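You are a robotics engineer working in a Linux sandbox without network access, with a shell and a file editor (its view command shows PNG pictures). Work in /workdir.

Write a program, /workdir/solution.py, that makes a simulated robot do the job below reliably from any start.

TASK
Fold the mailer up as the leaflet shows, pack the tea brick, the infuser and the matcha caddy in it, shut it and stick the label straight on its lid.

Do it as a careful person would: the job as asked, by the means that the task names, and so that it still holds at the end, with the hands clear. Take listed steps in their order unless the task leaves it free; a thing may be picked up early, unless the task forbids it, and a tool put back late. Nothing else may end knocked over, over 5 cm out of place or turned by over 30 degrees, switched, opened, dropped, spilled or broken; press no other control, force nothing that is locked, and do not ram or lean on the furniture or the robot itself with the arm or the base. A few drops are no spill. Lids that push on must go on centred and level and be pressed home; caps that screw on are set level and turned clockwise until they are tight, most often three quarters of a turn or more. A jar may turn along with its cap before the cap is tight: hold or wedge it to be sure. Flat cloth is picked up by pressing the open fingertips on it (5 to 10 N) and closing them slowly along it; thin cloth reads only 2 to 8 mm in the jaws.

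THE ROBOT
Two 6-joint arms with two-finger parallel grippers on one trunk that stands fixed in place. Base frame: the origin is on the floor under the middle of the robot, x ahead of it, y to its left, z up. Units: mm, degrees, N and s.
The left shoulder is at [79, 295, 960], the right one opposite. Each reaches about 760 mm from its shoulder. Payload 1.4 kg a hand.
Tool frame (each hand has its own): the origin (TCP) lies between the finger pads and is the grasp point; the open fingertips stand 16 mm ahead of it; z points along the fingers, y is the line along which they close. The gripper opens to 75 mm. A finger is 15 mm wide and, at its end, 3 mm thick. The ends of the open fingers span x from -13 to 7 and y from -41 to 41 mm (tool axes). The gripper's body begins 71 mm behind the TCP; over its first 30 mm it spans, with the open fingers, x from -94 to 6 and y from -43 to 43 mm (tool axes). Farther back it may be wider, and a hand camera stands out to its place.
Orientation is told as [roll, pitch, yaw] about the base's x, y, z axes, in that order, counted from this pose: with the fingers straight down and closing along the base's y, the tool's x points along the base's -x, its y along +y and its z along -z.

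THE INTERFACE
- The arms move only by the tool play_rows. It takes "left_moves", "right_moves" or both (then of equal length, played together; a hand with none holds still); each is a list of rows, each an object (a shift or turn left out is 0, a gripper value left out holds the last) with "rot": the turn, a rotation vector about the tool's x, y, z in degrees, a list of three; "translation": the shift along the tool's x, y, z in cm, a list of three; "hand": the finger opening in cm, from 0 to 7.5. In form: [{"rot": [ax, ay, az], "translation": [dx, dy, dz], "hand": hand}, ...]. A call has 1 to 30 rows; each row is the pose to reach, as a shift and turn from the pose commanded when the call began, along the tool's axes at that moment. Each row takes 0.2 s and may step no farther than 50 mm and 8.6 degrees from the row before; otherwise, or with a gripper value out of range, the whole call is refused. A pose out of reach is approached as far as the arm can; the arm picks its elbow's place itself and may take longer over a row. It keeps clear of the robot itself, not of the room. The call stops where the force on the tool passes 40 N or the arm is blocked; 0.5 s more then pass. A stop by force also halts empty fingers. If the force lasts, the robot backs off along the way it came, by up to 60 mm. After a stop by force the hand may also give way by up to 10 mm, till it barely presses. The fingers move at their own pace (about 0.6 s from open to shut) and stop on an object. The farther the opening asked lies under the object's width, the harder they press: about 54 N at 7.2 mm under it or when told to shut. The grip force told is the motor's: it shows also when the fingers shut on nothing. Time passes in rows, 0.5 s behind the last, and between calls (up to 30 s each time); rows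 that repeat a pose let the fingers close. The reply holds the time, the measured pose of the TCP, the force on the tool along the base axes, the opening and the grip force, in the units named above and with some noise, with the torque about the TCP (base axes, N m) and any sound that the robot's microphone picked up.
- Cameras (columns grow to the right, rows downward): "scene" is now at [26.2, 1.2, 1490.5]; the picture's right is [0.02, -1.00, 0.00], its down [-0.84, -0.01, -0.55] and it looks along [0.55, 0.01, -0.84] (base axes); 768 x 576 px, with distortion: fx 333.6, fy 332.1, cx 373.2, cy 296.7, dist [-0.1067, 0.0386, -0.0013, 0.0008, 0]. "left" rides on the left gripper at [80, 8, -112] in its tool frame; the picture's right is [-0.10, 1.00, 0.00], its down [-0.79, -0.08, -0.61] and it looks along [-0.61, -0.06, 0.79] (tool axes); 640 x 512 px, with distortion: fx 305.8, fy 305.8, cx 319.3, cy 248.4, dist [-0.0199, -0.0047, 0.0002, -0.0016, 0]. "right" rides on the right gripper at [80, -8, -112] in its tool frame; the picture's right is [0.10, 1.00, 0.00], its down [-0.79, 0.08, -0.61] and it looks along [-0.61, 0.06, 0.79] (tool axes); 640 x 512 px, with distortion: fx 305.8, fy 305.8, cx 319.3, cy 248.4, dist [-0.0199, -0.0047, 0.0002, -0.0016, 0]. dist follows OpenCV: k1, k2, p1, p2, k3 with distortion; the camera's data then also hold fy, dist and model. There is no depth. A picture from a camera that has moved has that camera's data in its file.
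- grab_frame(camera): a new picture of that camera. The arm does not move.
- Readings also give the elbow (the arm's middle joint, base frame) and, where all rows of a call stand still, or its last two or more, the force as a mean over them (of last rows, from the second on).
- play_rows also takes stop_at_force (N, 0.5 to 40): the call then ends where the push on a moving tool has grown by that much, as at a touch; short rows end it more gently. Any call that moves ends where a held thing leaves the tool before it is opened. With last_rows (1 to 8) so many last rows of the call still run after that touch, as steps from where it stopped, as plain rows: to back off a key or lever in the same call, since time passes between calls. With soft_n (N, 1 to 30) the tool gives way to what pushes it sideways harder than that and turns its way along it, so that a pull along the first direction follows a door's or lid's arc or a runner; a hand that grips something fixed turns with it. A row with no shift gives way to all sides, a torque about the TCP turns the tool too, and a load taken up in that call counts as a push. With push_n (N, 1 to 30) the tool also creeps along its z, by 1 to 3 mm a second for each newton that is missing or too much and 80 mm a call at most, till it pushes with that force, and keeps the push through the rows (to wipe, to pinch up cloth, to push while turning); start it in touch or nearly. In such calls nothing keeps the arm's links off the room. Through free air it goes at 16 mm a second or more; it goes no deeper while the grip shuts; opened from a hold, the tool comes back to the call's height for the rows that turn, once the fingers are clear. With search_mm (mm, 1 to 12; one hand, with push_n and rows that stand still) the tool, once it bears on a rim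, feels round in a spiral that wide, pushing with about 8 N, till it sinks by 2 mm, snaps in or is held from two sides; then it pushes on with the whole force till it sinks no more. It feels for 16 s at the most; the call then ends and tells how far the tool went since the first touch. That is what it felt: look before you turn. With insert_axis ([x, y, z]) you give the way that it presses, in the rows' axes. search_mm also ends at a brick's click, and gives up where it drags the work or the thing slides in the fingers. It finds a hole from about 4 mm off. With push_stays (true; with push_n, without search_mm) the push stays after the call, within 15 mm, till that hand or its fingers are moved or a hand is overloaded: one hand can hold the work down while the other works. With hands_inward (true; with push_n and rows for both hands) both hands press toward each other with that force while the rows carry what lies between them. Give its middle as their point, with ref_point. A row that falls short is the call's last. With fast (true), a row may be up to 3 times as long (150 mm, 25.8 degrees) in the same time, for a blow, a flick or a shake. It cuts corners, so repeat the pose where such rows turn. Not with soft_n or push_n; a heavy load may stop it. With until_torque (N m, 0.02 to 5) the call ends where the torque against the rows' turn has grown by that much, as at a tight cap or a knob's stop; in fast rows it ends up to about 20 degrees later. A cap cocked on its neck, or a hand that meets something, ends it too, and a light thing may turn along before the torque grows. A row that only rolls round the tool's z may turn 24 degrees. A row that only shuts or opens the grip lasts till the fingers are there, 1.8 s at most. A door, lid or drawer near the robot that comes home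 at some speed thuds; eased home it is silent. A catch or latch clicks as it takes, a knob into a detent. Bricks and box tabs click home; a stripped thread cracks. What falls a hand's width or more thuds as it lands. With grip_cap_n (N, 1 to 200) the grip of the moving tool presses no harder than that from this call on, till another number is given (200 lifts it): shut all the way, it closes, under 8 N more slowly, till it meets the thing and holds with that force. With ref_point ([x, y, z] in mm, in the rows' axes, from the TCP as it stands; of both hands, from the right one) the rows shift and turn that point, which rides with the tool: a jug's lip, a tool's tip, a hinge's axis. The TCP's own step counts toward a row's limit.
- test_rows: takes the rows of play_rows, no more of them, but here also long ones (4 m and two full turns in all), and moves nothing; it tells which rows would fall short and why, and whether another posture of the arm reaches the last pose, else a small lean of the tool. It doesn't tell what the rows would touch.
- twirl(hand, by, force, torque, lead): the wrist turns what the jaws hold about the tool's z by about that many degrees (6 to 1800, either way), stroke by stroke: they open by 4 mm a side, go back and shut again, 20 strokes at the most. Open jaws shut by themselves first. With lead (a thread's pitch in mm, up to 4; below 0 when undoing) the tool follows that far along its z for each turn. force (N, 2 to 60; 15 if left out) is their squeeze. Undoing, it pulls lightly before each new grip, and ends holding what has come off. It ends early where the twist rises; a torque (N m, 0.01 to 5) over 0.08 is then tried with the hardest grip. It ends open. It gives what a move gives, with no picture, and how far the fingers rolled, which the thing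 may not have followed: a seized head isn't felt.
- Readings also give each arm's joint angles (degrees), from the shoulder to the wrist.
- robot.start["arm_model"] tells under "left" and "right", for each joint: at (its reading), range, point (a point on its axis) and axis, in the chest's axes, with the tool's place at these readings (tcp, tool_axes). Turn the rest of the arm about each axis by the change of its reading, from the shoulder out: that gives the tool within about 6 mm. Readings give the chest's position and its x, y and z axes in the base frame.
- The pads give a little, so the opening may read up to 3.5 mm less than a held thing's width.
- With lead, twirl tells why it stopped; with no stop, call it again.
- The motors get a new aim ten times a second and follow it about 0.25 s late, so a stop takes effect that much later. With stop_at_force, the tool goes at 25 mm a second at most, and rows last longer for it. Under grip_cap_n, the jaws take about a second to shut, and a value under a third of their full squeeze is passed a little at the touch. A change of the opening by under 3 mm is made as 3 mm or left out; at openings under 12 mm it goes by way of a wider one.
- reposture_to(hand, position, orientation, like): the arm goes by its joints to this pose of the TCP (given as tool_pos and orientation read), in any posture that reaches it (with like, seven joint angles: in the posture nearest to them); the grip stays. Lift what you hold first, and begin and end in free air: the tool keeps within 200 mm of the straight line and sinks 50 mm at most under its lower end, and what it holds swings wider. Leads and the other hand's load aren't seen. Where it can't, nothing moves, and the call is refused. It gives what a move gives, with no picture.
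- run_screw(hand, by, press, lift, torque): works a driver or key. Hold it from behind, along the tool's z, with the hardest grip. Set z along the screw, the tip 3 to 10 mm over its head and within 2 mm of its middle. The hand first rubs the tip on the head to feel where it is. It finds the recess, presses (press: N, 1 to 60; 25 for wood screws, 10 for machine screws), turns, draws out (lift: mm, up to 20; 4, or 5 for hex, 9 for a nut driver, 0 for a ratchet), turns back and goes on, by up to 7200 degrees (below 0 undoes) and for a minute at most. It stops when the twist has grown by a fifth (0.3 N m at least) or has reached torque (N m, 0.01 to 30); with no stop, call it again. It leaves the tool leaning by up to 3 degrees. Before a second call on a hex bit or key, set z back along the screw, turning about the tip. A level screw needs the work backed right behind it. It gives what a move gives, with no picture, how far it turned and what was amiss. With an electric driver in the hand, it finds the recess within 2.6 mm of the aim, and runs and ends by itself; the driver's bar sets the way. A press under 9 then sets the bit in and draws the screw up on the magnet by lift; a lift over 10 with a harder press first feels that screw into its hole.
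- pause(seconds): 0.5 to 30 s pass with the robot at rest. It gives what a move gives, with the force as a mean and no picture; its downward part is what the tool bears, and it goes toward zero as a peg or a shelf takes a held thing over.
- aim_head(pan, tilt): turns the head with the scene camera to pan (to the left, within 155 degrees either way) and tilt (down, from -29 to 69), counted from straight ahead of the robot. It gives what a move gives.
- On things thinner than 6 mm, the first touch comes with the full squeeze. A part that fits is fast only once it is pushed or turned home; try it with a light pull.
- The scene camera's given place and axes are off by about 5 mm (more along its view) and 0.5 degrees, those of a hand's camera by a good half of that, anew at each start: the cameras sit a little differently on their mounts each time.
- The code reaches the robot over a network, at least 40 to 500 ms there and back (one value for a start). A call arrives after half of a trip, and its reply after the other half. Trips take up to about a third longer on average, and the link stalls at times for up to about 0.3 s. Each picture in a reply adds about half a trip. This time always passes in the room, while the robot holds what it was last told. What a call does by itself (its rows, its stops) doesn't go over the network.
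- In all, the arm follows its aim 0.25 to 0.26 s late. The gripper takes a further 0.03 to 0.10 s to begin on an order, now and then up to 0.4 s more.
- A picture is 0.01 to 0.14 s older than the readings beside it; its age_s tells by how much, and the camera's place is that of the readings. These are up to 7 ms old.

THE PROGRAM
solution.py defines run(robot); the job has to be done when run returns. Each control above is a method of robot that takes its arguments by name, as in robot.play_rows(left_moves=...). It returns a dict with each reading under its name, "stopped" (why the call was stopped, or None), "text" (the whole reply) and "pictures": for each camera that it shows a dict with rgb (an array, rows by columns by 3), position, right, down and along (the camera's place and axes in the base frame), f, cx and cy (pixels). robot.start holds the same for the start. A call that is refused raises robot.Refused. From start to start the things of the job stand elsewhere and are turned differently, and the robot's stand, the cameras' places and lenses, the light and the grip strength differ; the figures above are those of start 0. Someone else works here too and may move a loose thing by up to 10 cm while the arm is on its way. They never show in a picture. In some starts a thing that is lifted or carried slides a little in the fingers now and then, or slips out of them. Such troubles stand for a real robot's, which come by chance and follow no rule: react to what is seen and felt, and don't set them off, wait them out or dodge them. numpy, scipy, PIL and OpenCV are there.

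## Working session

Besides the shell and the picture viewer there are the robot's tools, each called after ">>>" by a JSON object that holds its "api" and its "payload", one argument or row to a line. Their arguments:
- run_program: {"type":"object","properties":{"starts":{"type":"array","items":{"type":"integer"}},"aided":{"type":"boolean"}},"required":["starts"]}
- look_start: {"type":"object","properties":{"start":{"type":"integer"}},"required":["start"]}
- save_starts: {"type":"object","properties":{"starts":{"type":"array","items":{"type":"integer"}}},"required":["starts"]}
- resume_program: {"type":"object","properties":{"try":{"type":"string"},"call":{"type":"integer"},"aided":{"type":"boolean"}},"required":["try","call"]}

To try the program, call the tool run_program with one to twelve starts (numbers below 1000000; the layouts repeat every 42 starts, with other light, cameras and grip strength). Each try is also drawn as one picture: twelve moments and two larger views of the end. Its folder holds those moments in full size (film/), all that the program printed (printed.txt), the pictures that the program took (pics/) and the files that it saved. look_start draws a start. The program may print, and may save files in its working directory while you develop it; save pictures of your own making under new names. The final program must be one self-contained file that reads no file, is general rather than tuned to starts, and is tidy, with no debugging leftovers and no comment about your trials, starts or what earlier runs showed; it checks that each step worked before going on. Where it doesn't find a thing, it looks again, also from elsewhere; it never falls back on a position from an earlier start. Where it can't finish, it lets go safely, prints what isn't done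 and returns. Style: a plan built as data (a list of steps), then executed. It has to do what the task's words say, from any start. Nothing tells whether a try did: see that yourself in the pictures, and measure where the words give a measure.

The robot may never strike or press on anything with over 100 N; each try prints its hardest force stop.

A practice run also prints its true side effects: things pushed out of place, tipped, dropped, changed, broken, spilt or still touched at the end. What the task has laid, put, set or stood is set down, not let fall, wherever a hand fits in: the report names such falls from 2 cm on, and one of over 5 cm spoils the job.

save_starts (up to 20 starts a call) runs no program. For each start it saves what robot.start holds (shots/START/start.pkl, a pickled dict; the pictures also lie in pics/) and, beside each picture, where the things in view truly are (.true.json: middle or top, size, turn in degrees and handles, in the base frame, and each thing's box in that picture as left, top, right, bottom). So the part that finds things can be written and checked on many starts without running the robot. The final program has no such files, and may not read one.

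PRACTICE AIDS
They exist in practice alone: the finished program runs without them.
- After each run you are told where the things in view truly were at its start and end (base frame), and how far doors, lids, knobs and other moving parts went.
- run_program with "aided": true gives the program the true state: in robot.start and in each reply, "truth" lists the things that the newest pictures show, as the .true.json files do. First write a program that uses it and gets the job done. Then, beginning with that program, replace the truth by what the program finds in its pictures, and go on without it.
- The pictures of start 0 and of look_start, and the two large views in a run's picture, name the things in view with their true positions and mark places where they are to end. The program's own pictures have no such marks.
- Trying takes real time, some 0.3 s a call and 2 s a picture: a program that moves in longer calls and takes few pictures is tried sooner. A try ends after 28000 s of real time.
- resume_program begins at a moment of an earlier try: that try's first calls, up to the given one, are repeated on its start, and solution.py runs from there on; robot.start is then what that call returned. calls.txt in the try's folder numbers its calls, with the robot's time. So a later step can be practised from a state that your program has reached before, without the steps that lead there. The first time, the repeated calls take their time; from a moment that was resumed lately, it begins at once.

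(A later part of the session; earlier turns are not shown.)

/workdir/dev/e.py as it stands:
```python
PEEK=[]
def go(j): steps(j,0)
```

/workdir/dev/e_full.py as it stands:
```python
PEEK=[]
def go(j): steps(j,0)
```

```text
truly, at the start (base frame, mm): mailer middle [304.0, -18.0, 741.0], turned -92.0 degrees; tea brick middle [351.0, 347.0, 755.0], turned -66.0 degrees; mailer inside top [308.0, -18.0, 743.0], turned -92.0 degrees; infuser middle [428.0, 378.0, 757.0], turned -70.0 degrees; matcha caddy middle [272.0, 328.0, 757.0], turned -70.0 degrees; label middle [299.0, -367.0, 815.0], turned -69.0 degrees; mailer front wall middle [221.0, -15.0, 741.0], turned to 0.0 degrees (shut 90.0, open 0.0); order tray middle [354.0, 352.0, 744.0], turned -70.0 degrees; mailer left inner wall middle [311.0, 164.0, 741.0], turned to 0.0 degrees (shut 90.0, open 0.0); mailer back wall middle [387.0, -21.0, 741.0], turned to -0.0 degrees (shut 90.0, open 0.0); mailer right front ear middle [218.0, -129.0, 741.0], turned to -0.0 degrees (shut 90.0, open 0.0); mailer right outer wall middle [300.0, -139.0, 741.0], turned to -0.0 degrees (shut 90.0, open 0.0); mailer left front ear middle [227.0, 99.0, 741.0], turned to -0.0 degrees (shut 90.0, open 0.0); mailer left outer wall middle [308.0, 103.0, 741.0], turned to -0.0 degrees (shut 90.0, open 0.0); mailer left wall top middle [310.0, 134.0, 741.0], turned to 0.0 degrees (shut 90.0, open 0.0); mailer right wall top middle [299.0, -170.0, 741.0], turned to 0.0 degrees (shut 90.0, open 0.0)
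truly, at the end (base frame, mm): mailer middle [357.0, -28.0, 741.0], turned -68.0 degrees; tea brick middle [351.0, 347.0, 755.0], turned -66.0 degrees; mailer inside top [361.0, -27.0, 743.0], turned -68.0 degrees; infuser middle [428.0, 378.0, 757.0], turned -70.0 degrees; matcha caddy middle [272.0, 328.0, 757.0], turned -70.0 degrees; label middle [403.0, -15.0, 838.0], turned -91.0 degrees; mailer back wall middle [434.0, 3.0, 741.0], turned to -0.0 degrees (shut 90.0, open 0.0); mailer front wall middle [281.0, -59.0, 742.0], turned to 0.0 degrees (shut 90.0, open 0.0); mailer left outer wall middle [312.0, 84.0, 742.0], turned to 0.0 degrees (shut 90.0, open 0.0); mailer right outer wall middle [402.0, -140.0, 742.0], turned to 0.0 degrees (shut 90.0, open 0.0); mailer left back ear middle [390.0, 108.0, 742.0], turned to 0.0 degrees (shut 90.0, open 0.0); mailer right back ear middle [476.0, -104.0, 742.0], turned to 0.0 degrees (shut 90.0, open 0.0); mailer lid middle [510.0, 33.0, 742.0], turned to 0.0 degrees (shut 90.0, open 0.0); mailer left front ear middle [239.0, 47.0, 742.0], turned to 0.0 degrees (shut 90.0, open 0.0); mailer left wall top middle [301.0, 113.0, 742.0], turned to -0.0 degrees (shut 90.0, open 0.0); mailer right front ear middle [324.0, -165.0, 742.0], turned to 0.0 degrees (shut 90.0, open 0.0)
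truly, parts that move: mailer front wall turns from 90 (shut) to 0 (open) degrees: 0 at the start, 0 to 0 on the way, 0 at the end; mailer left inner wall turns from 90 (shut) to 0 (open) degrees: 0 at the start, 0 to 0 on the way, -0 at the end; mailer back wall turns from 90 (shut) to 0 (open) degrees: -0 at the start, -0 to -0 on the way, -0 at the end; mailer right front ear turns from 90 (shut) to 0 (open) degrees: -0 at the start, -0 to -0 on the way, 0 at the end; mailer right outer wall turns from 90 (shut) to 0 (open) degrees: -0 at the start, -0 to -0 on the way, 0 at the end; mailer left front ear turns from 90 (shut) to 0 (open) degrees: -0 at the start, -0 to -0 on the way, 0 at the end; mailer left outer wall turns from 90 (shut) to 0 (open) degrees: -0 at the start, -0 to -0 on the way, 0 at the end; mailer left wall top turns from 90 (shut) to 0 (open) degrees: 0 at the start, 0 to 0 on the way, -0 at the end

start 41: the program ran to its end; ended at 97 s after 54 calls; force stops 0; side effects: to label is still touched; picture: runs/122_start41/film.png
truly, at the start (base frame, mm): mailer middle [288.0, 34.0, 741.0], turned -117.0 degrees; tea brick middle [381.0, 393.0, 755.0], turned -70.0 degrees; mailer inside top [291.0, 32.0, 743.0], turned -117.0 degrees; infuser middle [460.0, 420.0, 757.0], turned -74.0 degrees; matcha caddy middle [302.0, 379.0, 757.0], turned -74.0 degrees; label middle [317.0, -268.0, 815.0], turned -86.0 degrees; mailer right outer wall middle [233.0, -74.0, 741.0], turned to -0.0 degrees (shut 90.0, open 0.0); mailer back wall middle [362.0, -4.0, 741.0], turned to -0.0 degrees (shut 90.0, open 0.0); mailer right back ear middle [309.0, -105.0, 741.0], turned to 0.0 degrees (shut 90.0, open 0.0); mailer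 front wall middle [214.0, 71.0, 741.0], turned to 0.0 degrees (shut 90.0, open 0.0); mailer right wall top middle [219.0, -102.0, 741.0], turned to 0.0 degrees (shut 90.0, open 0.0); mailer right front ear middle [163.0, -31.0, 741.0], turned to -0.0 degrees (shut 90.0, open 0.0); mailer right inner wall middle [206.0, -129.0, 741.0], turned to 0.0 degrees (shut 90.0, open 0.0); mailer lid middle [435.0, -41.0, 741.0], turned to -0.0 degrees (shut 90.0, open 0.0); mailer left outer wall middle [343.0, 142.0, 741.0], turned to -0.0 degrees (shut 90.0, open 0.0); mailer right lid wing middle [389.0, -132.0, 741.0], turned to 0.0 degrees (shut 90.0, open 0.0)
truly, at the end (base frame, mm): mailer middle [367.0, 34.0, 742.0], turned -67.0 degrees; tea brick middle [381.0, 393.0, 755.0], turned -70.0 degrees; mailer inside top [371.0, 36.0, 743.0], turned -67.0 degrees; infuser middle [460.0, 420.0, 757.0], turned -74.0 degrees; matcha caddy middle [302.0, 379.0, 757.0], turned -74.0 degrees; label middle [406.0, -17.0, 840.0], turned -90.0 degrees; mailer right outer wall middle [415.0, -77.0, 742.0], turned to 0.0 degrees (shut 90.0, open 0.0); mailer front wall middle [291.0, 2.0, 742.0], turned to 0.0 degrees (shut 90.0, open 0.0); mailer right front ear middle [337.0, -103.0, 742.0], turned to 0.1 degrees (shut 90.0, open 0.0); mailer right wall top middle [427.0, -105.0, 742.0], turned to 0.0 degrees (shut 90.0, open 0.0); mailer back wall middle [444.0, 67.0, 741.0], turned to 0.0 degrees (shut 90.0, open 0.0); mailer right back ear middle [487.0, -38.0, 742.0], turned to 0.0 degrees (shut 90.0, open 0.0); mailer right inner wall middle [439.0, -133.0, 742.0], turned to -0.0 degrees (shut 90.0, open 0.0); mailer left outer wall middle [319.0, 146.0, 742.0], turned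 to 0.0 degrees (shut 90.0, open 0.0); mailer right lid wing middle [560.0, 6.0, 742.0], turned to 0.1 degrees (shut 90.0, open 0.0); mailer lid middle [518.0, 99.0, 742.0], turned to 0.0 degrees (shut 90.0, open 0.0)
truly, parts that move: mailer right outer wall turns from 90 (shut) to 0 (open) degrees: -0 at the start, -0 to -0 on the way, 0 at the end; mailer back wall turns from 90 (shut) to 0 (open) degrees: -0 at the start, -0 to -0 on the way, 0 at the end; mailer right back ear turns from 90 (shut) to 0 (open) degrees: 0 at the start, 0 to 0 on the way, 0 at the end; mailer front wall turns from 90 (shut) to 0 (open) degrees: 0 at the start, 0 to 0 on the way, 0 at the end; mailer right wall top turns from 90 (shut) to 0 (open) degrees: 0 at the start, 0 to 0 on the way, 0 at the end; mailer right front ear turns from 90 (shut) to 0 (open) degrees: -0 at the start, -0 to 0.1 on the way, 0.1 at the end; mailer right inner wall turns from 90 (shut) to 0 (open) degrees: 0 at the start, 0 to 0 on the way, -0 at the end; mailer lid turns from 90 (shut) to 0 (open) degrees: -0 at the start, -0 to -0 on the way, 0 at the end

start 38: the program ran to its end; ended at 73 s after 49 calls; force stops 0; side effects: to label is still touched; picture: runs/122_start38/film.png
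truly, at the start (base frame, mm): mailer middle [344.0, -2.0, 741.0], turned -94.0 degrees; tea brick middle [378.0, 348.0, 755.0], turned -95.0 degrees; mailer inside top [348.0, -3.0, 743.0], turned -94.0 degrees; infuser middle [460.0, 339.0, 757.0], turned -99.0 degrees; matcha caddy middle [300.0, 370.0, 757.0], turned -99.0 degrees; label middle [348.0, -330.0, 815.0], turned -75.0 degrees; order tray middle [383.0, 351.0, 744.0], turned -99.0 degrees; mailer front wall middle [262.0, 4.0, 741.0], turned to 0.0 degrees (shut 90.0, open 0.0); mailer right front ear middle [254.0, -110.0, 741.0], turned to -0.0 degrees (shut 90.0, open 0.0); mailer right outer wall middle [335.0, -123.0, 741.0], turned to -0.0 degrees (shut 90.0, open 0.0); mailer right wall top middle [333.0, -154.0, 741.0], turned to 0.0 degrees (shut 90.0, open 0.0); mailer right inner wall middle [331.0, -184.0, 741.0], turned to 0.0 degrees (shut 90.0, open 0.0); mailer left inner wall middle [358.0, 179.0, 741.0], turned to 0.0 degrees (shut 90.0, open 0.0); mailer back wall middle [427.0, -9.0, 741.0], turned to -0.0 degrees (shut 90.0, open 0.0); mailer right back ear middle [417.0, -123.0, 741.0], turned to 0.0 degrees (shut 90.0, open 0.0); mailer left front ear middle [272.0, 118.0, 741.0], turned to -0.0 degrees (shut 90.0, open 0.0)
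truly, at the end (base frame, mm): mailer middle [399.0, -6.0, 742.0], turned -74.0 degrees; tea brick middle [378.0, 348.0, 755.0], turned -95.0 degrees; mailer inside top [403.0, -5.0, 743.0], turned -74.0 degrees; infuser middle [460.0, 339.0, 757.0], turned -99.0 degrees; matcha caddy middle [300.0, 370.0, 757.0], turned -99.0 degrees; label middle [400.0, -16.0, 835.0], turned -89.0 degrees; mailer front wall middle [320.0, -29.0, 742.0], turned to -0.0 degrees (shut 90.0, open 0.0); mailer back wall middle [479.0, 17.0, 742.0], turned to -0.0 degrees (shut 90.0, open 0.0); mailer right front ear middle [353.0, -139.0, 742.0], turned to 0.0 degrees (shut 90.0, open 0.0); mailer right outer wall middle [433.0, -123.0, 742.0], turned to 0.0 degrees (shut 90.0, open 0.0); mailer left front ear middle [289.0, 81.0, 742.0], turned to 0.0 degrees (shut 90.0, open 0.0); mailer left outer wall middle [366.0, 110.0, 742.0], turned to 0.0 degrees (shut 90.0, open 0.0); mailer left wall top middle [357.0, 139.0, 742.0], turned to -0.0 degrees (shut 90.0, open 0.0); mailer right back ear middle [510.0, -93.0, 742.0], turned to -0.0 degrees (shut 90.0, open 0.0); mailer left back ear middle [446.0, 126.0, 742.0], turned to -0.0 degrees (shut 90.0, open 0.0); mailer left inner wall middle [349.0, 169.0, 742.0], turned to -0.0 degrees (shut 90.0, open 0.0)
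truly, parts that move: mailer front wall turns from 90 (shut) to 0 (open) degrees: 0 at the start, 0 to 0 on the way, -0 at the end; mailer right front ear turns from 90 (shut) to 0 (open) degrees: -0 at the start, -0 to -0 on the way, 0 at the end; mailer right outer wall turns from 90 (shut) to 0 (open) degrees: -0 at the start, -0 to -0 on the way, 0 at the end; mailer right wall top turns from 90 (shut) to 0 (open) degrees: 0 at the start, 0 to 0 on the way, 0 at the end; mailer right inner wall turns from 90 (shut) to 0 (open) degrees: 0 at the start, 0 to 0 on the way, 0 at the end; mailer left inner wall turns from 90 (shut) to 0 (open) degrees: 0 at the start, 0 to 0 on the way, -0 at the end; mailer back wall turns from 90 (shut) to 0 (open) degrees: -0 at the start, -0 to -0 on the way, -0 at the end; mailer right back ear turns from 90 (shut) to 0 (open) degrees: 0 at the start, 0 to 0 on the way, -0 at the end

start 21: the program ran to its end; ended at 72 s after 49 calls; force stops 0; side effects: to label is still touched; picture: runs/122_start21/film.png
truly, at the start (base frame, mm): mailer middle [296.0, -5.0, 741.0], turned -66.0 degrees; tea brick middle [389.0, 325.0, 755.0], turned 61.0 degrees; mailer inside top [300.0, -4.0, 743.0], turned -66.0 degrees; infuser middle [317.0, 367.0, 757.0], turned 57.0 degrees; matcha caddy middle [451.0, 274.0, 757.0], turned 57.0 degrees; label middle [308.0, -369.0, 815.0], turned -115.0 degrees; mailer front wall middle [221.0, -39.0, 741.0], turned to 0.0 degrees (shut 90.0, open 0.0); mailer back wall middle [372.0, 28.0, 741.0], turned to -0.0 degrees (shut 90.0, open 0.0); mailer right outer wall middle [345.0, -116.0, 741.0], turned to -0.0 degrees (shut 90.0, open 0.0); mailer left outer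 wall middle [247.0, 105.0, 741.0], turned to -0.0 degrees (shut 90.0, open 0.0); mailer right front ear middle [268.0, -143.0, 741.0], turned to -0.0 degrees (shut 90.0, open 0.0); mailer left front ear middle [175.0, 66.0, 741.0], turned to -0.0 degrees (shut 90.0, open 0.0); order tray middle [382.0, 325.0, 744.0], turned 57.0 degrees; mailer right wall top middle [358.0, -144.0, 741.0], turned to 0.0 degrees (shut 90.0, open 0.0); mailer left wall top middle [235.0, 133.0, 741.0], turned to 0.0 degrees (shut 90.0, open 0.0); mailer right back ear middle [417.0, -77.0, 741.0], turned to 0.0 degrees (shut 90.0, open 0.0)
truly, at the end (base frame, mm): mailer middle [378.0, -22.0, 741.0], turned -67.0 degrees; tea brick middle [389.0, 325.0, 755.0], turned 61.0 degrees; mailer inside top [381.0, -21.0, 743.0], turned -67.0 degrees; infuser middle [317.0, 367.0, 757.0], turned 57.0 degrees; matcha caddy middle [451.0, 274.0, 757.0], turned 57.0 degrees; label middle [418.0, -13.0, 835.0], turned -89.0 degrees; mailer back wall middle [454.0, 10.0, 741.0], turned to 0.0 degrees (shut 90.0, open 0.0); mailer front wall middle [301.0, -54.0, 742.0], turned to -0.0 degrees (shut 90.0, open 0.0); mailer left outer wall middle [331.0, 90.0, 742.0], turned to 0.0 degrees (shut 90.0, open 0.0); mailer right outer wall middle [424.0, -134.0, 742.0], turned to 0.0 degrees (shut 90.0, open 0.0); mailer left back ear middle [409.0, 115.0, 742.0], turned to 0.0 degrees (shut 90.0, open 0.0); mailer right back ear middle [497.0, -96.0, 741.0], turned to -0.0 degrees (shut 90.0, open 0.0); mailer left front ear middle [258.0, 52.0, 742.0], turned to 0.0 degrees (shut 90.0, open 0.0); mailer right front ear middle [346.0, -159.0, 742.0], turned to 0.0 degrees (shut 90.0, open 0.0);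 mailer left wall top middle [319.0, 118.0, 742.0], turned to 0.0 degrees (shut 90.0, open 0.0); mailer right wall top middle [436.0, -162.0, 742.0], turned to -0.0 degrees (shut 90.0, open 0.0)
truly, parts that move: mailer front wall turns from 90 (shut) to 0 (open) degrees: 0 at the start, 0 to 0 on the way, -0 at the end; mailer back wall turns from 90 (shut) to 0 (open) degrees: -0 at the start, -0 to -0 on the way, 0 at the end; mailer right outer wall turns from 90 (shut) to 0 (open) degrees: -0 at the start, -0 to -0 on the way, 0 at the end; mailer left outer wall turns from 90 (shut) to 0 (open) degrees: -0 at the start, -0 to -0 on the way, 0 at the end; mailer right front ear turns from 90 (shut) to 0 (open) degrees: -0 at the start, -0 to -0 on the way, 0 at the end; mailer left front ear turns from 90 (shut) to 0 (open) degrees: -0 at the start, -0 to -0 on the way, 0 at the end; mailer right wall top turns from 90 (shut) to 0 (open) degrees: 0 at the start, 0 to 0 on the way, -0 at the end; mailer left wall top turns from 90 (shut) to 0 (open) degrees: 0 at the start, 0 to 0 on the way, 0 at the end

start 191: the program ran to its end; ended at 89 s after 54 calls; force stops 0; side effects: to label is still touched; picture: runs/122_start191/film.png
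truly, at the start (base frame, mm): mailer middle [347.0, -49.0, 741.0], turned -108.0 degrees; tea brick middle [455.0, 288.0, 755.0], turned -71.0 degrees; mailer inside top [351.0, -50.0, 743.0], turned -108.0 degrees; infuser middle [534.0, 313.0, 757.0], turned -75.0 degrees; matcha caddy middle [376.0, 276.0, 757.0], turned -75.0 degrees; label middle [348.0, -356.0, 815.0], turned -93.0 degrees; mailer right outer wall middle [310.0, -164.0, 741.0], turned to -0.0 degrees (shut 90.0, open 0.0); mailer front wall middle [269.0, -23.0, 741.0], turned to 0.0 degrees (shut 90.0, open 0.0); mailer right front ear middle [234.0, -132.0, 741.0], turned to -0.0 degrees (shut 90.0, open 0.0); mailer right wall top middle [300.0, -193.0, 741.0], turned to 0.0 degrees (shut 90.0, open 0.0); mailer back wall middle [426.0, -74.0, 741.0], turned to -0.0 degrees (shut 90.0, open 0.0); mailer right back ear middle [390.0, -182.0, 741.0], turned to 0.0 degrees (shut 90.0, open 0.0); mailer right inner wall middle [291.0, -222.0, 741.0], turned to 0.0 degrees (shut 90.0, open 0.0); mailer left outer wall middle [385.0, 66.0, 741.0], turned to -0.0 degrees (shut 90.0, open 0.0); mailer right lid wing middle [473.0, -197.0, 741.0], turned to 0.0 degrees (shut 90.0, open 0.0); mailer lid middle [504.0, -99.0, 741.0], turned to -0.0 degrees (shut 90.0, open 0.0)
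truly, at the end (base frame, mm): mailer middle [426.0, -16.0, 742.0], turned -70.0 degrees; tea brick middle [452.0, 292.0, 755.0], turned -73.0 degrees; mailer inside top [430.0, -14.0, 743.0], turned -70.0 degrees; infuser middle [532.0, 314.0, 757.0], turned -77.0 degrees; matcha caddy middle [372.0, 283.0, 757.0], turned -77.0 degrees; label middle [423.0, -8.0, 834.0], turned -90.0 degrees; mailer front wall middle [348.0, -43.0, 742.0], turned to 0.1 degrees (shut 90.0, open 0.0); mailer left outer wall middle [386.0, 98.0, 742.0], turned to 0.0 degrees (shut 90.0, open 0.0); mailer left front ear middle [311.0, 65.0, 742.0], turned to 0.0 degrees (shut 90.0, open 0.0); mailer back wall middle [505.0, 12.0, 741.0], turned to 0.0 degrees (shut 90.0, open 0.0); mailer left wall top middle [376.0, 127.0, 742.0], turned to 0.1 degrees (shut 90.0, open 0.0); mailer right front ear middle [388.0, -151.0, 742.0], turned to 0.0 degrees (shut 90.0, open 0.0); mailer right outer wall middle [467.0, -130.0, 741.0], turned to -0.0 degrees (shut 90.0, open 0.0); mailer left back ear middle [465.0, 119.0, 742.0], turned to 0.0 degrees (shut 90.0, open 0.0); mailer left inner wall middle [365.0, 156.0, 742.0], turned to 0.1 degrees (shut 90.0, open 0.0); mailer right back ear middle [542.0, -96.0, 742.0], turned to 0.0 degrees (shut 90.0, open 0.0)
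truly, parts that move: mailer right outer wall turns from 90 (shut) to 0 (open) degrees: -0 at the start, -0 to -0 on the way, -0 at the end; mailer front wall turns from 90 (shut) to 0 (open) degrees: 0 at the start, 0 to 0.1 on the way, 0.1 at the end; mailer right front ear turns from 90 (shut) to 0 (open) degrees: -0 at the start, -0 to -0 on the way, 0 at the end; mailer right wall top turns from 90 (shut) to 0 (open) degrees: 0 at the start, 0 to 0.1 on the way, 0.1 at the end; mailer back wall turns from 90 (shut) to 0 (open) degrees: -0 at the start, -0 to -0 on the way, 0 at the end; mailer right back ear turns from 90 (shut) to 0 (open) degrees: 0 at the start, 0 to 0 on the way, 0 at the end; mailer right inner wall turns from 90 (shut) to 0 (open) degrees: 0 at the start, 0 to 0 on the way, 0 at the end; mailer left outer wall turns from 90 (shut) to 0 (open) degrees: -0 at the start, -0 to -0 on the way, 0 at the end

start 18: the program ran to its end; ended at 78 s after 49 calls; force stops 0; side effects: to label is still touched; picture: runs/122_start18/film.png
truly, at the start (base frame, mm): mailer middle [313.0, 32.0, 741.0], turned -82.0 degrees; tea brick middle [408.0, 429.0, 755.0], turned 157.0 degrees; mailer inside top [317.0, 32.0, 743.0], turned -82.0 degrees; infuser middle [374.0, 353.0, 757.0], turned 153.0 degrees; matcha caddy middle [452.0, 496.0, 757.0], turned 153.0 degrees; label middle [359.0, -304.0, 815.0], turned -88.0 degrees; mailer front wall middle [231.0, 20.0, 741.0], turned to 0.0 degrees (shut 90.0, open 0.0); mailer right front ear middle [247.0, -93.0, 741.0], turned to -0.0 degrees (shut 90.0, open 0.0); mailer right outer wall middle [329.0, -88.0, 741.0], turned to -0.0 degrees (shut 90.0, open 0.0); mailer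 right wall top middle [333.0, -119.0, 741.0], turned to 0.0 degrees (shut 90.0, open 0.0); mailer back wall middle [395.0, 43.0, 741.0], turned to -0.0 degrees (shut 90.0, open 0.0); mailer right inner wall middle [338.0, -149.0, 741.0], turned to 0.0 degrees (shut 90.0, open 0.0); mailer right back ear middle [409.0, -70.0, 741.0], turned to 0.0 degrees (shut 90.0, open 0.0); mailer left front ear middle [216.0, 134.0, 741.0], turned to -0.0 degrees (shut 90.0, open 0.0); mailer left outer wall middle [296.0, 151.0, 741.0], turned to -0.0 degrees (shut 90.0, open 0.0); mailer left back ear middle [378.0, 156.0, 741.0], turned to 0.0 degrees (shut 90.0, open 0.0)
truly, at the end (base frame, mm): mailer middle [346.0, 5.0, 742.0], turned -63.0 degrees; tea brick middle [408.0, 429.0, 755.0], turned 157.0 degrees; mailer inside top [350.0, 7.0, 743.0], turned -63.0 degrees; infuser middle [374.0, 353.0, 757.0], turned 153.0 degrees; matcha caddy middle [452.0, 496.0, 757.0], turned 153.0 degrees; label middle [410.0, -20.0, 836.0], turned -91.0 degrees; mailer back wall middle [420.0, 43.0, 742.0], turned to 0.0 degrees (shut 90.0, open 0.0); mailer right outer wall middle [402.0, -102.0, 742.0], turned to 0.0 degrees (shut 90.0, open 0.0); mailer right back ear middle [471.0, -59.0, 742.0], turned to -0.0 degrees (shut 90.0, open 0.0); mailer front wall middle [273.0, -33.0, 742.0], turned to -0.0 degrees (shut 90.0, open 0.0); mailer right wall top middle [416.0, -130.0, 742.0], turned to -0.0 degrees (shut 90.0, open 0.0); mailer right front ear middle [326.0, -134.0, 742.0], turned to 0.0 degrees (shut 90.0, open 0.0); mailer right inner wall middle [430.0, -157.0, 742.0], turned to -0.0 degrees (shut 90.0, open 0.0); mailer lid middle [492.0, 81.0, 742.0], turned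 to 0.0 degrees (shut 90.0, open 0.0); mailer right lid wing middle [540.0, -10.0, 742.0], turned to 0.1 degrees (shut 90.0, open 0.0); mailer left outer wall middle [291.0, 113.0, 742.0], turned to 0.0 degrees (shut 90.0, open 0.0)
truly, parts that move: mailer front wall turns from 90 (shut) to 0 (open) degrees: 0 at the start, 0 to 0 on the way, -0 at the end; mailer right front ear turns from 90 (shut) to 0 (open) degrees: -0 at the start, -0 to -0 on the way, 0 at the end; mailer right outer wall turns from 90 (shut) to 0 (open) degrees: -0 at the start, -0 to -0 on the way, 0 at the end; mailer right wall top turns from 90 (shut) to 0 (open) degrees: 0 at the start, 0 to 0 on the way, -0 at the end; mailer back wall turns from 90 (shut) to 0 (open) degrees: -0 at the start, -0 to -0 on the way, 0 at the end; mailer right inner wall turns from 90 (shut) to 0 (open) degrees: 0 at the start, 0 to 0 on the way, -0 at the end; mailer right back ear turns from 90 (shut) to 0 (open) degrees: 0 at the start, 0 to 0 on the way, -0 at the end; mailer left front ear turns from 90 (shut) to 0 (open) degrees: -0 at the start, -0 to -0 on the way, 0 at the end
```

```bash
cd /workdir && for d in runs/122_start*; do echo -n "${d#runs/122_} "; grep -E "take_label" $d/log.txt | awk '{print $3}' | tail -2 | head -1 | sed 's/^r([^)]*)//'; done; cp dev/e_full.py dev/e.py; cat src/*.py > solution.py && cp solution.py dev/final_123.py && awk 'length>130' solution.py; python3 -c "import solution; print(len(solution.PLAN))"; diff dev/final_118.py solution.py
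```

```text
start129 d(3,0,2)F(-1,0,1)g0.4
start153 d(3,-1,2)F(3,-2,0)g0.2
start18 d(-2,-1,0)F(2,-2,1)g0.3
start191 d(-1,2,0)F(2,0,1)g0.0
start195 d(2,-1,3)F(2,-1,2)g0.2
start21 d(-2,-2,-1)F(2,0,0)g0.3
start27 d(2,0,1)F(2,-1,0)g0.3
start3 d(3,0,3)F(2,-2,-1)g0.1
start38 d(-1,0,1)F(3,0,0)g0.0
start40 d(1,1,2)F(1,0,0)g0.1
start41 d(3,-1,4)F(3,-1,0)g0.2
start45 d(5,-2,4)F(3,-1,1)g0.1
21
1427a1428
> LABEL_OVERHANG = 28.0
1446a1448
>     require(np.linalg.norm(gap(label, job.box)[:2]) > 100, "the label already sticks on the mailer")
1448a1451
>     raised = 22 - LABEL_OVERHANG * cos(way[0]), LABEL_OVERHANG * sin(way[0])
1452,1453c1455,1456
<     job.rig.move({"right": [under(way, 2, 20, wide)]}, speed=30)
<     closing = [under(way, 2, 20, opening) for opening in np.linspace(wide, 13, 7)[1:]]
---
>     job.rig.move({"right": [under(way, *raised, wide)]}, speed=30)
>     closing = [under(way, *raised, opening) for opening in np.linspace(wide, 13, 7)[1:]]
```

>>> {"api": "run_program", "payload": {
  "starts": [237,250,210,211,212,213,214,215,216,217,218,219],
  "aided": false
}}

```text
start 237: the program ran to its end; ended at 713 s after 357 calls; force stops 0; side effects: none; picture: runs/123_start237/film.png
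truly, at the start (base frame, mm): mailer middle [306.0, -11.0, 741.0], turned -84.0 degrees; tea brick middle [354.0, 318.0, 755.0], turned -84.0 degrees; mailer inside top [310.0, -11.0, 743.0], turned -84.0 degrees; infuser middle [436.0, 324.0, 757.0], turned -88.0 degrees; matcha caddy middle [273.0, 325.0, 757.0], turned -88.0 degrees; label middle [310.0, -390.0, 815.0], turned -89.0 degrees; mailer front wall middle [224.0, -20.0, 741.0], turned to 0.0 degrees (shut 90.0, open 0.0); mailer right front ear middle [237.0, -134.0, 741.0], turned to -0.0 degrees (shut 90.0, open 0.0); mailer right outer wall middle [319.0, -132.0, 741.0], turned to -0.0 degrees (shut 90.0, open 0.0); order tray middle [358.0, 322.0, 744.0], turned -88.0 degrees; mailer right wall top middle [323.0, -162.0, 741.0], turned to 0.0 degrees (shut 90.0, open 0.0); mailer right inner wall middle [326.0, -192.0, 741.0], turned to 0.0 degrees (shut 90.0, open 0.0); mailer back wall middle [389.0, -2.0, 741.0], turned to -0.0 degrees (shut 90.0, open 0.0); mailer left inner wall middle [286.0, 170.0, 741.0], turned to 0.0 degrees (shut 90.0, open 0.0); mailer right back ear middle [400.0, -116.0, 741.0], turned to 0.0 degrees (shut 90.0, open 0.0); mailer left wall top middle [289.0, 140.0, 741.0], turned to 0.0 degrees (shut 90.0, open 0.0)
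truly, at the end (base frame, mm): mailer middle [382.0, 27.0, 741.0], turned -90.0 degrees; label middle [375.0, 6.0, 796.0], turned -90.0 degrees; mailer left wall top middle [383.0, 117.0, 797.0], turned to 81.0 degrees (shut 90.0, open 0.0); mailer right wall top middle [381.0, -64.0, 797.0], turned to 80.4 degrees (shut 90.0, open 0.0); mailer left outer wall middle [383.0, 120.0, 769.0], turned to 89.6 degrees (shut 90.0, open 0.0); mailer right outer wall middle [381.0, -67.0, 769.0], turned to 89.6 degrees (shut 90.0, open 0.0); mailer left inner wall middle [383.0, 113.0, 771.0], turned to 98.1 degrees (shut 90.0, open 0.0); mailer right inner wall middle [381.0, -60.0, 771.0], turned to 98.8 degrees (shut 90.0, open 0.0); order tray middle [359.0, 322.0, 744.0], turned -89.0 degrees; mailer lid middle [383.0, 27.0, 794.0], turned to 91.5 degrees (shut 90.0, open 0.0); label feeder middle [350.0, -390.0, 777.0], turned -89.0 degrees; mailer back wall middle [437.0, 26.0, 769.0], turned to 91.0 degrees (shut 90.0, open 0.0); mailer front wall middle [326.0, 27.0, 769.0], turned to 89.4 degrees (shut 90.0, open 0.0); mailer leaflet middle [731.0, 10.0, 873.0], turned -80.0 degrees
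truly, parts that move: mailer front wall turns from 90 (shut) to 0 (open) degrees: 0 at the start, 0 to 138.8 on the way, 89.4 at the end; mailer right front ear turns from 90 (shut) to 0 (open) degrees: -0 at the start, -8.3 to 154.4 on the way, 89.5 at the end; mailer right outer wall turns from 90 (shut) to 0 (open) degrees: -0 at the start, -0.1 to 90.2 on the way, 89.6 at the end; mailer right wall top turns from 90 (shut) to 0 (open) degrees: 0 at the start, 0 to 98.3 on the way, 80.4 at the end; mailer right inner wall turns from 90 (shut) to 0 (open) degrees: 0 at the start, 0 to 110.3 on the way, 98.8 at the end; mailer back wall turns from 90 (shut) to 0 (open) degrees: -0 at the start, -0.5 to 160.3 on the way, 91 at the end; mailer left inner wall turns from 90 (shut) to 0 (open) degrees: 0 at the start, 0 to 106.4 on the way, 98.1 at the end; mailer right back ear turns from 90 (shut) to 0 (open) degrees: 0 at the start, -71.5 to 158 on the way, 89.5 at the end
The mailer is packed, shut and labelled.

start 250: the program ran to its end; ended at 769 s after 355 calls; force stops 0; side effects: none; picture: runs/123_start250/film.png
truly, at the start (base frame, mm): mailer middle [304.0, -18.0, 741.0], turned -92.0 degrees; tea brick middle [351.0, 347.0, 755.0], turned -66.0 degrees; mailer inside top [308.0, -18.0, 743.0], turned -92.0 degrees; infuser middle [428.0, 378.0, 757.0], turned -70.0 degrees; matcha caddy middle [272.0, 328.0, 757.0], turned -70.0 degrees; label middle [299.0, -367.0, 815.0], turned -69.0 degrees; mailer front wall middle [221.0, -15.0, 741.0], turned to 0.0 degrees (shut 90.0, open 0.0); mailer back wall middle [387.0, -21.0, 741.0], turned to -0.0 degrees (shut 90.0, open 0.0); mailer right front ear middle [218.0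, -129.0, 741.0], turned to -0.0 degrees (shut 90.0, open 0.0); mailer right outer wall middle [300.0, -139.0, 741.0], turned to -0.0 degrees (shut 90.0, open 0.0); mailer left front ear middle [227.0, 99.0, 741.0], turned to -0.0 degrees (shut 90.0, open 0.0); mailer left outer wall middle [308.0, 103.0, 741.0], turned to -0.0 degrees (shut 90.0, open 0.0); mailer right wall top middle [299.0, -170.0, 741.0], turned to 0.0 degrees (shut 90.0, open 0.0); mailer left wall top middle [310.0, 134.0, 741.0], turned to 0.0 degrees (shut 90.0, open 0.0); mailer right back ear middle [382.0, -135.0, 741.0], turned to 0.0 degrees (shut 90.0, open 0.0); mailer left back ear middle [390.0, 93.0, 741.0], turned to 0.0 degrees (shut 90.0, open 0.0)
truly, at the end (base frame, mm): mailer middle [392.0, 18.0, 741.0], turned -91.0 degrees; label middle [387.0, -2.0, 796.0], turned -90.0 degrees; mailer left wall top middle [393.0, 109.0, 797.0], turned to 81.2 degrees (shut 90.0, open 0.0); mailer right wall top middle [390.0, -72.0, 797.0], turned to 80.3 degrees (shut 90.0, open 0.0); mailer left outer wall middle [394.0, 112.0, 769.0], turned to 89.6 degrees (shut 90.0, open 0.0); mailer right outer wall middle [390.0, -75.0, 769.0], turned to 89.6 degrees (shut 90.0, open 0.0); mailer left inner wall middle [393.0, 105.0, 771.0], turned to 98.0 degrees (shut 90.0, open 0.0); mailer right inner wall middle [390.0, -68.0, 771.0], turned to 98.9 degrees (shut 90.0, open 0.0); order tray middle [354.0, 352.0, 744.0], turned -70.0 degrees; label feeder middle [336.0, -353.0, 777.0], turned -69.0 degrees; mailer lid middle [392.0, 18.0, 794.0], turned to 91.5 degrees (shut 90.0, open 0.0); mailer back wall middle [447.0, 17.0, 769.0], turned to 91.0 degrees (shut 90.0, open 0.0); mailer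 front wall middle [336.0, 19.0, 769.0], turned to 89.4 degrees (shut 90.0, open 0.0); mailer leaflet middle [736.0, -3.0, 873.0], turned -86.0 degrees
truly, parts that move: mailer front wall turns from 90 (shut) to 0 (open) degrees: 0 at the start, 0 to 137.1 on the way, 89.4 at the end; mailer back wall turns from 90 (shut) to 0 (open) degrees: -0 at the start, -0.4 to 160.8 on the way, 91 at the end; mailer right front ear turns from 90 (shut) to 0 (open) degrees: -0 at the start, -4.2 to 154.3 on the way, 89.5 at the end; mailer right outer wall turns from 90 (shut) to 0 (open) degrees: -0 at the start, -0.1 to 90.3 on the way, 89.6 at the end; mailer left front ear turns from 90 (shut) to 0 (open) degrees: -0 at the start, -4.2 to 153.5 on the way, 89.5 at the end; mailer left outer wall turns from 90 (shut) to 0 (open) degrees: -0 at the start, -0 to 90.1 on the way, 89.6 at the end; mailer right wall top turns from 90 (shut) to 0 (open) degrees: 0 at the start, 0 to 98.4 on the way, 80.3 at the end; mailer left wall top turns from 90 (shut) to 0 (open) degrees: 0 at the start, 0 to 98.2 on the way, 81.2 at the end
The mailer is packed, shut and labelled.

start 210: the program ran to its end; ended at 750 s after 361 calls; force stops 0; side effects: none; picture: runs/123_start210/film.png
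truly, at the start (base frame, mm): mailer middle [475.0, 54.0, 741.0], turned -97.0 degrees; tea brick middle [487.0, 349.0, 755.0], turned -79.0 degrees; mailer inside top [479.0, 53.0, 743.0], turned -97.0 degrees; infuser middle [569.0, 364.0, 757.0], turned -83.0 degrees; matcha caddy middle [407.0, 348.0, 757.0], turned -83.0 degrees; label middle [472.0, -301.0, 815.0], turned -129.0 degrees; mailer right front ear middle [380.0, -50.0, 741.0], turned to -0.0 degrees (shut 90.0, open 0.0); mailer left front ear middle [407.0, 177.0, 741.0], turned to -0.0 degrees (shut 90.0, open 0.0); mailer front wall middle [393.0, 64.0, 741.0], turned to 0.0 degrees (shut 90.0, open 0.0); mailer left inner wall middle [496.0, 235.0, 741.0], turned to 0.0 degrees (shut 90.0, open 0.0); mailer left wall top middle [493.0, 205.0, 741.0], turned to 0.0 degrees (shut 90.0, open 0.0); order tray middle [492.0, 354.0, 744.0], turned -83.0 degrees; mailer left outer wall middle [489.0, 174.0, 741.0], turned to -0.0 degrees (shut 90.0, open 0.0); mailer right outer wall middle [460.0, -66.0, 741.0], turned to -0.0 degrees (shut 90.0, open 0.0); mailer right wall top middle [457.0, -97.0, 741.0], turned to 0.0 degrees (shut 90.0, open 0.0); mailer right inner wall middle [453.0, -127.0, 741.0], turned to 0.0 degrees (shut 90.0, open 0.0)
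truly, at the end (base frame, mm): mailer middle [386.0, 24.0, 741.0], turned -91.0 degrees; label middle [384.0, 5.0, 796.0], turned -91.0 degrees; mailer left wall top middle [387.0, 114.0, 797.0], turned to 81.1 degrees (shut 90.0, open 0.0); mailer right wall top middle [385.0, -66.0, 797.0], turned to 80.5 degrees (shut 90.0, open 0.0); mailer left outer wall middle [387.0, 118.0, 769.0], turned to 89.6 degrees (shut 90.0, open 0.0); mailer right outer wall middle [385.0, -69.0, 769.0], turned to 89.6 degrees (shut 90.0, open 0.0); mailer left inner wall middle [387.0, 111.0, 771.0], turned to 98.1 degrees (shut 90.0, open 0.0); mailer right inner wall middle [385.0, -62.0, 771.0], turned to 98.7 degrees (shut 90.0, open 0.0); label feeder middle [503.0, -326.0, 777.0], turned -129.0 degrees; order tray middle [492.0, 354.0, 744.0], turned -83.0 degrees; mailer lid middle [387.0, 24.0, 794.0], turned to 91.5 degrees (shut 90.0, open 0.0); mailer back wall middle [441.0, 23.0, 769.0], turned to 91.0 degrees (shut 90.0, open 0.0); mailer front wall middle [330.0, 25.0, 769.0], turned to 89.3 degrees (shut 90.0, open 0.0)
truly, parts that move: mailer right front ear turns from 90 (shut) to 0 (open) degrees: -0 at the start, -9.4 to 153.7 on the way, 89.5 at the end; mailer left front ear turns from 90 (shut) to 0 (open) degrees: -0 at the start, -9.4 to 153.6 on the way, 89.5 at the end; mailer front wall turns from 90 (shut) to 0 (open) degrees: 0 at the start, 0 to 139.2 on the way, 89.3 at the end; mailer left inner wall turns from 90 (shut) to 0 (open) degrees: 0 at the start, 0 to 105.7 on the way, 98.1 at the end; mailer left wall top turns from 90 (shut) to 0 (open) degrees: 0 at the start, 0 to 98.1 on the way, 81.1 at the end; mailer left outer wall turns from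 90 (shut) to 0 (open) degrees: -0 at the start, -0 to 89.9 on the way, 89.6 at the end; mailer right outer wall turns from 90 (shut) to 0 (open) degrees: -0 at the start, -0.1 to 90.2 on the way, 89.6 at the end; mailer right wall top turns from 90 (shut) to 0 (open) degrees: 0 at the start, 0 to 98.3 on the way, 80.5 at the end
The mailer is packed, shut and labelled.

start 211: the program ran to its end; ended at 704 s after 360 calls; force stops 0; side effects: none; picture: runs/123_start211/film.png
truly, at the start (base frame, mm): mailer middle [392.0, -33.0, 741.0], turned -89.0 degrees; tea brick middle [466.0, 345.0, 755.0], turned -75.0 degrees; mailer inside top [396.0, -33.0, 743.0], turned -89.0 degrees; infuser middle [546.0, 365.0, 757.0], turned -79.0 degrees; matcha caddy middle [386.0, 338.0, 757.0], turned -79.0 degrees; label middle [458.0, -340.0, 815.0], turned -92.0 degrees; mailer left front ear middle [308.0, 79.0, 741.0], turned to -0.0 degrees (shut 90.0, open 0.0); mailer left inner wall middle [388.0, 149.0, 741.0], turned to 0.0 degrees (shut 90.0, open 0.0); mailer left wall top middle [388.0, 119.0, 741.0], turned to 0.0 degrees (shut 90.0, open 0.0); mailer left outer wall middle [389.0, 88.0, 741.0], turned to -0.0 degrees (shut 90.0, open 0.0); label feeder middle [498.0, -341.0, 777.0], turned -92.0 degrees; mailer left back ear middle [471.0, 83.0, 741.0], turned to 0.0 degrees (shut 90.0, open 0.0); mailer right inner wall middle [396.0, -215.0, 741.0], turned to 0.0 degrees (shut 90.0, open 0.0); mailer front wall middle [309.0, -35.0, 741.0], turned to 0.0 degrees (shut 90.0, open 0.0); mailer right wall top middle [395.0, -185.0, 741.0], turned to 0.0 degrees (shut 90.0, open 0.0); mailer right front ear middle [313.0,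 -149.0, 741.0], turned to -0.0 degrees (shut 90.0, open 0.0)
truly, at the end (base frame, mm): mailer middle [403.0, 26.0, 741.0], turned -91.0 degrees; label middle [402.0, 4.0, 796.0], turned -91.0 degrees; mailer left wall top middle [405.0, 116.0, 797.0], turned to 81.2 degrees (shut 90.0, open 0.0); mailer right wall top middle [401.0, -64.0, 797.0], turned to 80.5 degrees (shut 90.0, open 0.0); mailer left outer wall middle [405.0, 119.0, 769.0], turned to 89.6 degrees (shut 90.0, open 0.0); mailer left inner wall middle [405.0, 112.0, 771.0], turned to 98.0 degrees (shut 90.0, open 0.0); mailer right outer wall middle [401.0, -68.0, 769.0], turned to 89.6 degrees (shut 90.0, open 0.0); mailer right inner wall middle [401.0, -61.0, 771.0], turned to 98.7 degrees (shut 90.0, open 0.0); order tray middle [470.0, 349.0, 744.0], turned -79.0 degrees; label feeder middle [498.0, -341.0, 777.0], turned -92.0 degrees; mailer lid middle [404.0, 26.0, 794.0], turned to 91.5 degrees (shut 90.0, open 0.0); mailer front wall middle [347.0, 27.0, 769.0], turned to 89.4 degrees (shut 90.0, open 0.0); mailer back wall middle [458.0, 24.0, 769.0], turned to 91.0 degrees (shut 90.0, open 0.0); mailer leaflet middle [813.0, -35.0, 873.0], turned -84.0 degrees
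truly, parts that move: mailer left front ear turns from 90 (shut) to 0 (open) degrees: -0 at the start, -2.9 to 154 on the way, 89.5 at the end; mailer left inner wall turns from 90 (shut) to 0 (open) degrees: 0 at the start, 0 to 105.1 on the way, 98 at the end; mailer left wall top turns from 90 (shut) to 0 (open) degrees: 0 at the start, 0 to 98.2 on the way, 81.2 at the end; mailer left outer wall turns from 90 (shut) to 0 (open) degrees: -0 at the start, -0 to 89.9 on the way, 89.6 at the end; mailer left back ear turns from 90 (shut) to 0 (open) degrees: 0 at the start, -71.4 to 154.1 on the way, 89.5 at the end; mailer right inner wall turns from 90 (shut) to 0 (open) degrees: 0 at the start, 0 to 111.2 on the way, 98.7 at the end; mailer front wall turns from 90 (shut) to 0 (open) degrees: 0 at the start, 0 to 136.2 on the way, 89.4 at the end; mailer right wall top turns from 90 (shut) to 0 (open) degrees: 0 at the start, 0 to 98.3 on the way, 80.5 at the end
The mailer is packed, shut and labelled.

start 212: the program ran to its end; ended at 877 s after 433 calls; force stops 1, the hardest at 40 N; side effects: none; picture: runs/123_start212/film.png
truly, at the start (base frame, mm): mailer middle [456.0, -72.0, 741.0], turned -107.0 degrees; tea brick middle [497.0, 306.0, 755.0], turned 109.0 degrees; mailer inside top [460.0, -73.0, 743.0], turned -107.0 degrees; infuser middle [418.0, 280.0, 757.0], turned 105.0 degrees; matcha caddy middle [577.0, 319.0, 757.0], turned 105.0 degrees; label middle [522.0, -370.0, 815.0], turned -98.0 degrees; mailer right front ear middle [344.0, -157.0, 741.0], turned to -0.0 degrees (shut 90.0, open 0.0); mailer front wall middle [377.0, -47.0, 741.0], turned to 0.0 degrees (shut 90.0, open 0.0); mailer right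 outer wall middle [419.0, -188.0, 741.0], turned to -0.0 degrees (shut 90.0, open 0.0); mailer right wall top middle [410.0, -217.0, 741.0], turned to 0.0 degrees (shut 90.0, open 0.0); mailer right inner wall middle [401.0, -246.0, 741.0], turned to 0.0 degrees (shut 90.0, open 0.0); mailer right back ear middle [499.0, -206.0, 741.0], turned to 0.0 degrees (shut 90.0, open 0.0); mailer left front ear middle [412.0, 61.0, 741.0], turned to -0.0 degrees (shut 90.0, open 0.0); mailer back wall middle [535.0, -97.0, 741.0], turned to -0.0 degrees (shut 90.0, open 0.0); mailer left outer wall middle [492.0, 43.0, 741.0], turned to -0.0 degrees (shut 90.0, open 0.0); mailer left wall top middle [502.0, 73.0, 741.0], turned to 0.0 degrees (shut 90.0, open 0.0)
truly, at the end (base frame, mm): mailer middle [392.0, 12.0, 741.0], turned -88.0 degrees; label middle [393.0, -8.0, 796.0], turned -88.0 degrees; mailer left wall top middle [389.0, 102.0, 797.0], turned to 81.1 degrees (shut 90.0, open 0.0); mailer right wall top middle [396.0, -78.0, 797.0], turned to 80.2 degrees (shut 90.0, open 0.0); mailer left outer wall middle [389.0, 105.0, 769.0], turned to 89.6 degrees (shut 90.0, open 0.0); mailer left inner wall middle [389.0, 98.0, 771.0], turned to 98.1 degrees (shut 90.0, open 0.0); mailer right outer wall middle [396.0, -81.0, 769.0], turned to 89.6 degrees (shut 90.0, open 0.0); mailer right inner wall middle [396.0, -74.0, 771.0], turned to 99.0 degrees (shut 90.0, open 0.0); order tray middle [494.0, 301.0, 744.0], turned 105.0 degrees; mailer lid middle [393.0, 12.0, 794.0], turned to 91.5 degrees (shut 90.0, open 0.0); mailer back wall middle [447.0, 14.0, 769.0], turned to 91.0 degrees (shut 90.0, open 0.0); mailer front wall middle [337.0, 10.0, 769.0], turned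 to 89.4 degrees (shut 90.0, open 0.0); label feeder middle [561.0, -376.0, 777.0], turned -98.0 degrees
truly, parts that move: mailer right front ear turns from 90 (shut) to 0 (open) degrees: -0 at the start, -2.6 to 153.9 on the way, 89.5 at the end; mailer front wall turns from 90 (shut) to 0 (open) degrees: 0 at the start, 0 to 135.7 on the way, 89.4 at the end; mailer right outer wall turns from 90 (shut) to 0 (open) degrees: -0 at the start, -0.1 to 90.4 on the way, 89.6 at the end; mailer right wall top turns from 90 (shut) to 0 (open) degrees: 0 at the start, 0 to 98.4 on the way, 80.2 at the end; mailer right inner wall turns from 90 (shut) to 0 (open) degrees: 0 at the start, 0 to 112.4 on the way, 99 at the end; mailer right back ear turns from 90 (shut) to 0 (open) degrees: 0 at the start, -73.7 to 159.9 on the way, 89.5 at the end; mailer left front ear turns from 90 (shut) to 0 (open) degrees: -0 at the start, -2.6 to 153.5 on the way, 89.5 at the end; mailer back wall turns from 90 (shut) to 0 (open) degrees: -0 at the start, -0.6 to 160.8 on the way, 91 at the end
Trouble trying to prise the front wall off the table: stopped in row 12 (left hand): the held thing left the tool; the commanded pose is now the measured one
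Trouble trying to fold the front wall up: stopped in row 1 (right hand): the force on the tool passed its limit at 40 N (the readings are from after the stop); the commanded pose is now the measured one
The mailer is packed, shut and labelled.

start 213: the program ran to its end; ended at 812 s after 363 calls; force stops 0; side effects: none; picture: runs/123_start213/film.png
truly, at the start (base frame, mm): mailer middle [284.0, -55.0, 741.0], turned -71.0 degrees; tea brick middle [408.0, 300.0, 755.0], turned 76.0 degrees; mailer inside top [288.0, -54.0, 743.0], turned -71.0 degrees; infuser middle [328.0, 322.0, 757.0], turned 72.0 degrees; matcha caddy middle [482.0, 267.0, 757.0], turned 72.0 degrees; label middle [299.0, -394.0, 815.0], turned -84.0 degrees; mailer right outer wall middle [324.0, -169.0, 741.0], turned to -0.0 degrees (shut 90.0, open 0.0); mailer back wall middle [363.0, -27.0, 741.0], turned to -0.0 degrees (shut 90.0, open 0.0); mailer right back ear middle [399.0, -136.0, 741.0], turned to 0.0 degrees (shut 90.0, open 0.0); mailer right wall top middle [334.0, -198.0, 741.0], turned to 0.0 degrees (shut 90.0, open 0.0); mailer left back ear middle [324.0, 80.0, 741.0], turned to 0.0 degrees (shut 90.0, open 0.0); mailer front wall middle [206.0, -82.0, 741.0], turned to 0.0 degrees (shut 90.0, open 0.0); mailer left lid wing middle [407.0, 96.0, 741.0], turned to 0.0 degrees (shut 90.0, open 0.0); mailer right front ear middle [245.0, -190.0, 741.0], turned to -0.0 degrees (shut 90.0, open 0.0); order tray middle [402.0, 298.0, 744.0], turned 72.0 degrees; mailer right inner wall middle [344.0, -227.0, 741.0], turned to 0.0 degrees (shut 90.0, open 0.0)
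truly, at the end (base frame, mm): mailer middle [394.0, -4.0, 741.0], turned -90.0 degrees; label middle [389.0, -25.0, 796.0], turned -90.0 degrees; mailer left wall top middle [394.0, 86.0, 797.0], turned to 80.6 degrees (shut 90.0, open 0.0); mailer right wall top middle [394.0, -94.0, 797.0], turned to 80.2 degrees (shut 90.0, open 0.0); mailer left outer wall middle [394.0, 89.0, 769.0], turned to 89.6 degrees (shut 90.0, open 0.0); mailer right outer wall middle [394.0, -98.0, 769.0], turned to 89.6 degrees (shut 90.0, open 0.0); mailer left inner wall middle [394.0, 82.0, 771.0], turned to 98.5 degrees (shut 90.0, open 0.0); mailer right inner wall middle [394.0, -91.0, 771.0], turned to 99.0 degrees (shut 90.0, open 0.0); order tray middle [402.0, 298.0, 744.0], turned 72.0 degrees; label feeder middle [339.0, -390.0, 777.0], turned -84.0 degrees; mailer lid middle [394.0, -4.0, 794.0], turned to 91.4 degrees (shut 90.0, open 0.0); mailer back wall middle [449.0, -4.0, 769.0], turned to 91.0 degrees (shut 90.0, open 0.0); mailer front wall middle [338.0, -4.0, 769.0], turned to 89.3 degrees (shut 90.0, open 0.0); mailer leaflet middle [764.0, -80.0, 873.0], turned -91.0 degrees
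truly, parts that move: mailer right outer wall turns from 90 (shut) to 0 (open) degrees: -0 at the start, -0.1 to 90.2 on the way, 89.6 at the end; mailer back wall turns from 90 (shut) to 0 (open) degrees: -0 at the start, -0.9 to 159.8 on the way, 91 at the end; mailer right back ear turns from 90 (shut) to 0 (open) degrees: 0 at the start, -69.9 to 159.1 on the way, 89.5 at the end; mailer right wall top turns from 90 (shut) to 0 (open) degrees: 0 at the start, 0 to 98.4 on the way, 80.2 at the end; mailer left back ear turns from 90 (shut) to 0 (open) degrees: 0 at the start, -69.9 to 159 on the way, 89.5 at the end; mailer front wall turns from 90 (shut) to 0 (open) degrees: 0 at the start, 0 to 136.7 on the way, 89.3 at the end; mailer left lid wing turns from 90 (shut) to 0 (open) degrees: 0 at the start, -0.5 to 162.1 on the way, 95.1 at the end; mailer right front ear turns from 90 (shut) to 0 (open) degrees: -0 at the start, -3.5 to 154 on the way, 89.5 at the end
The mailer is packed, shut and labelled.

start 214: the program ran to its end; ended at 859 s after 401 calls; force stops 0; side effects: none; picture: runs/123_start214/film.png
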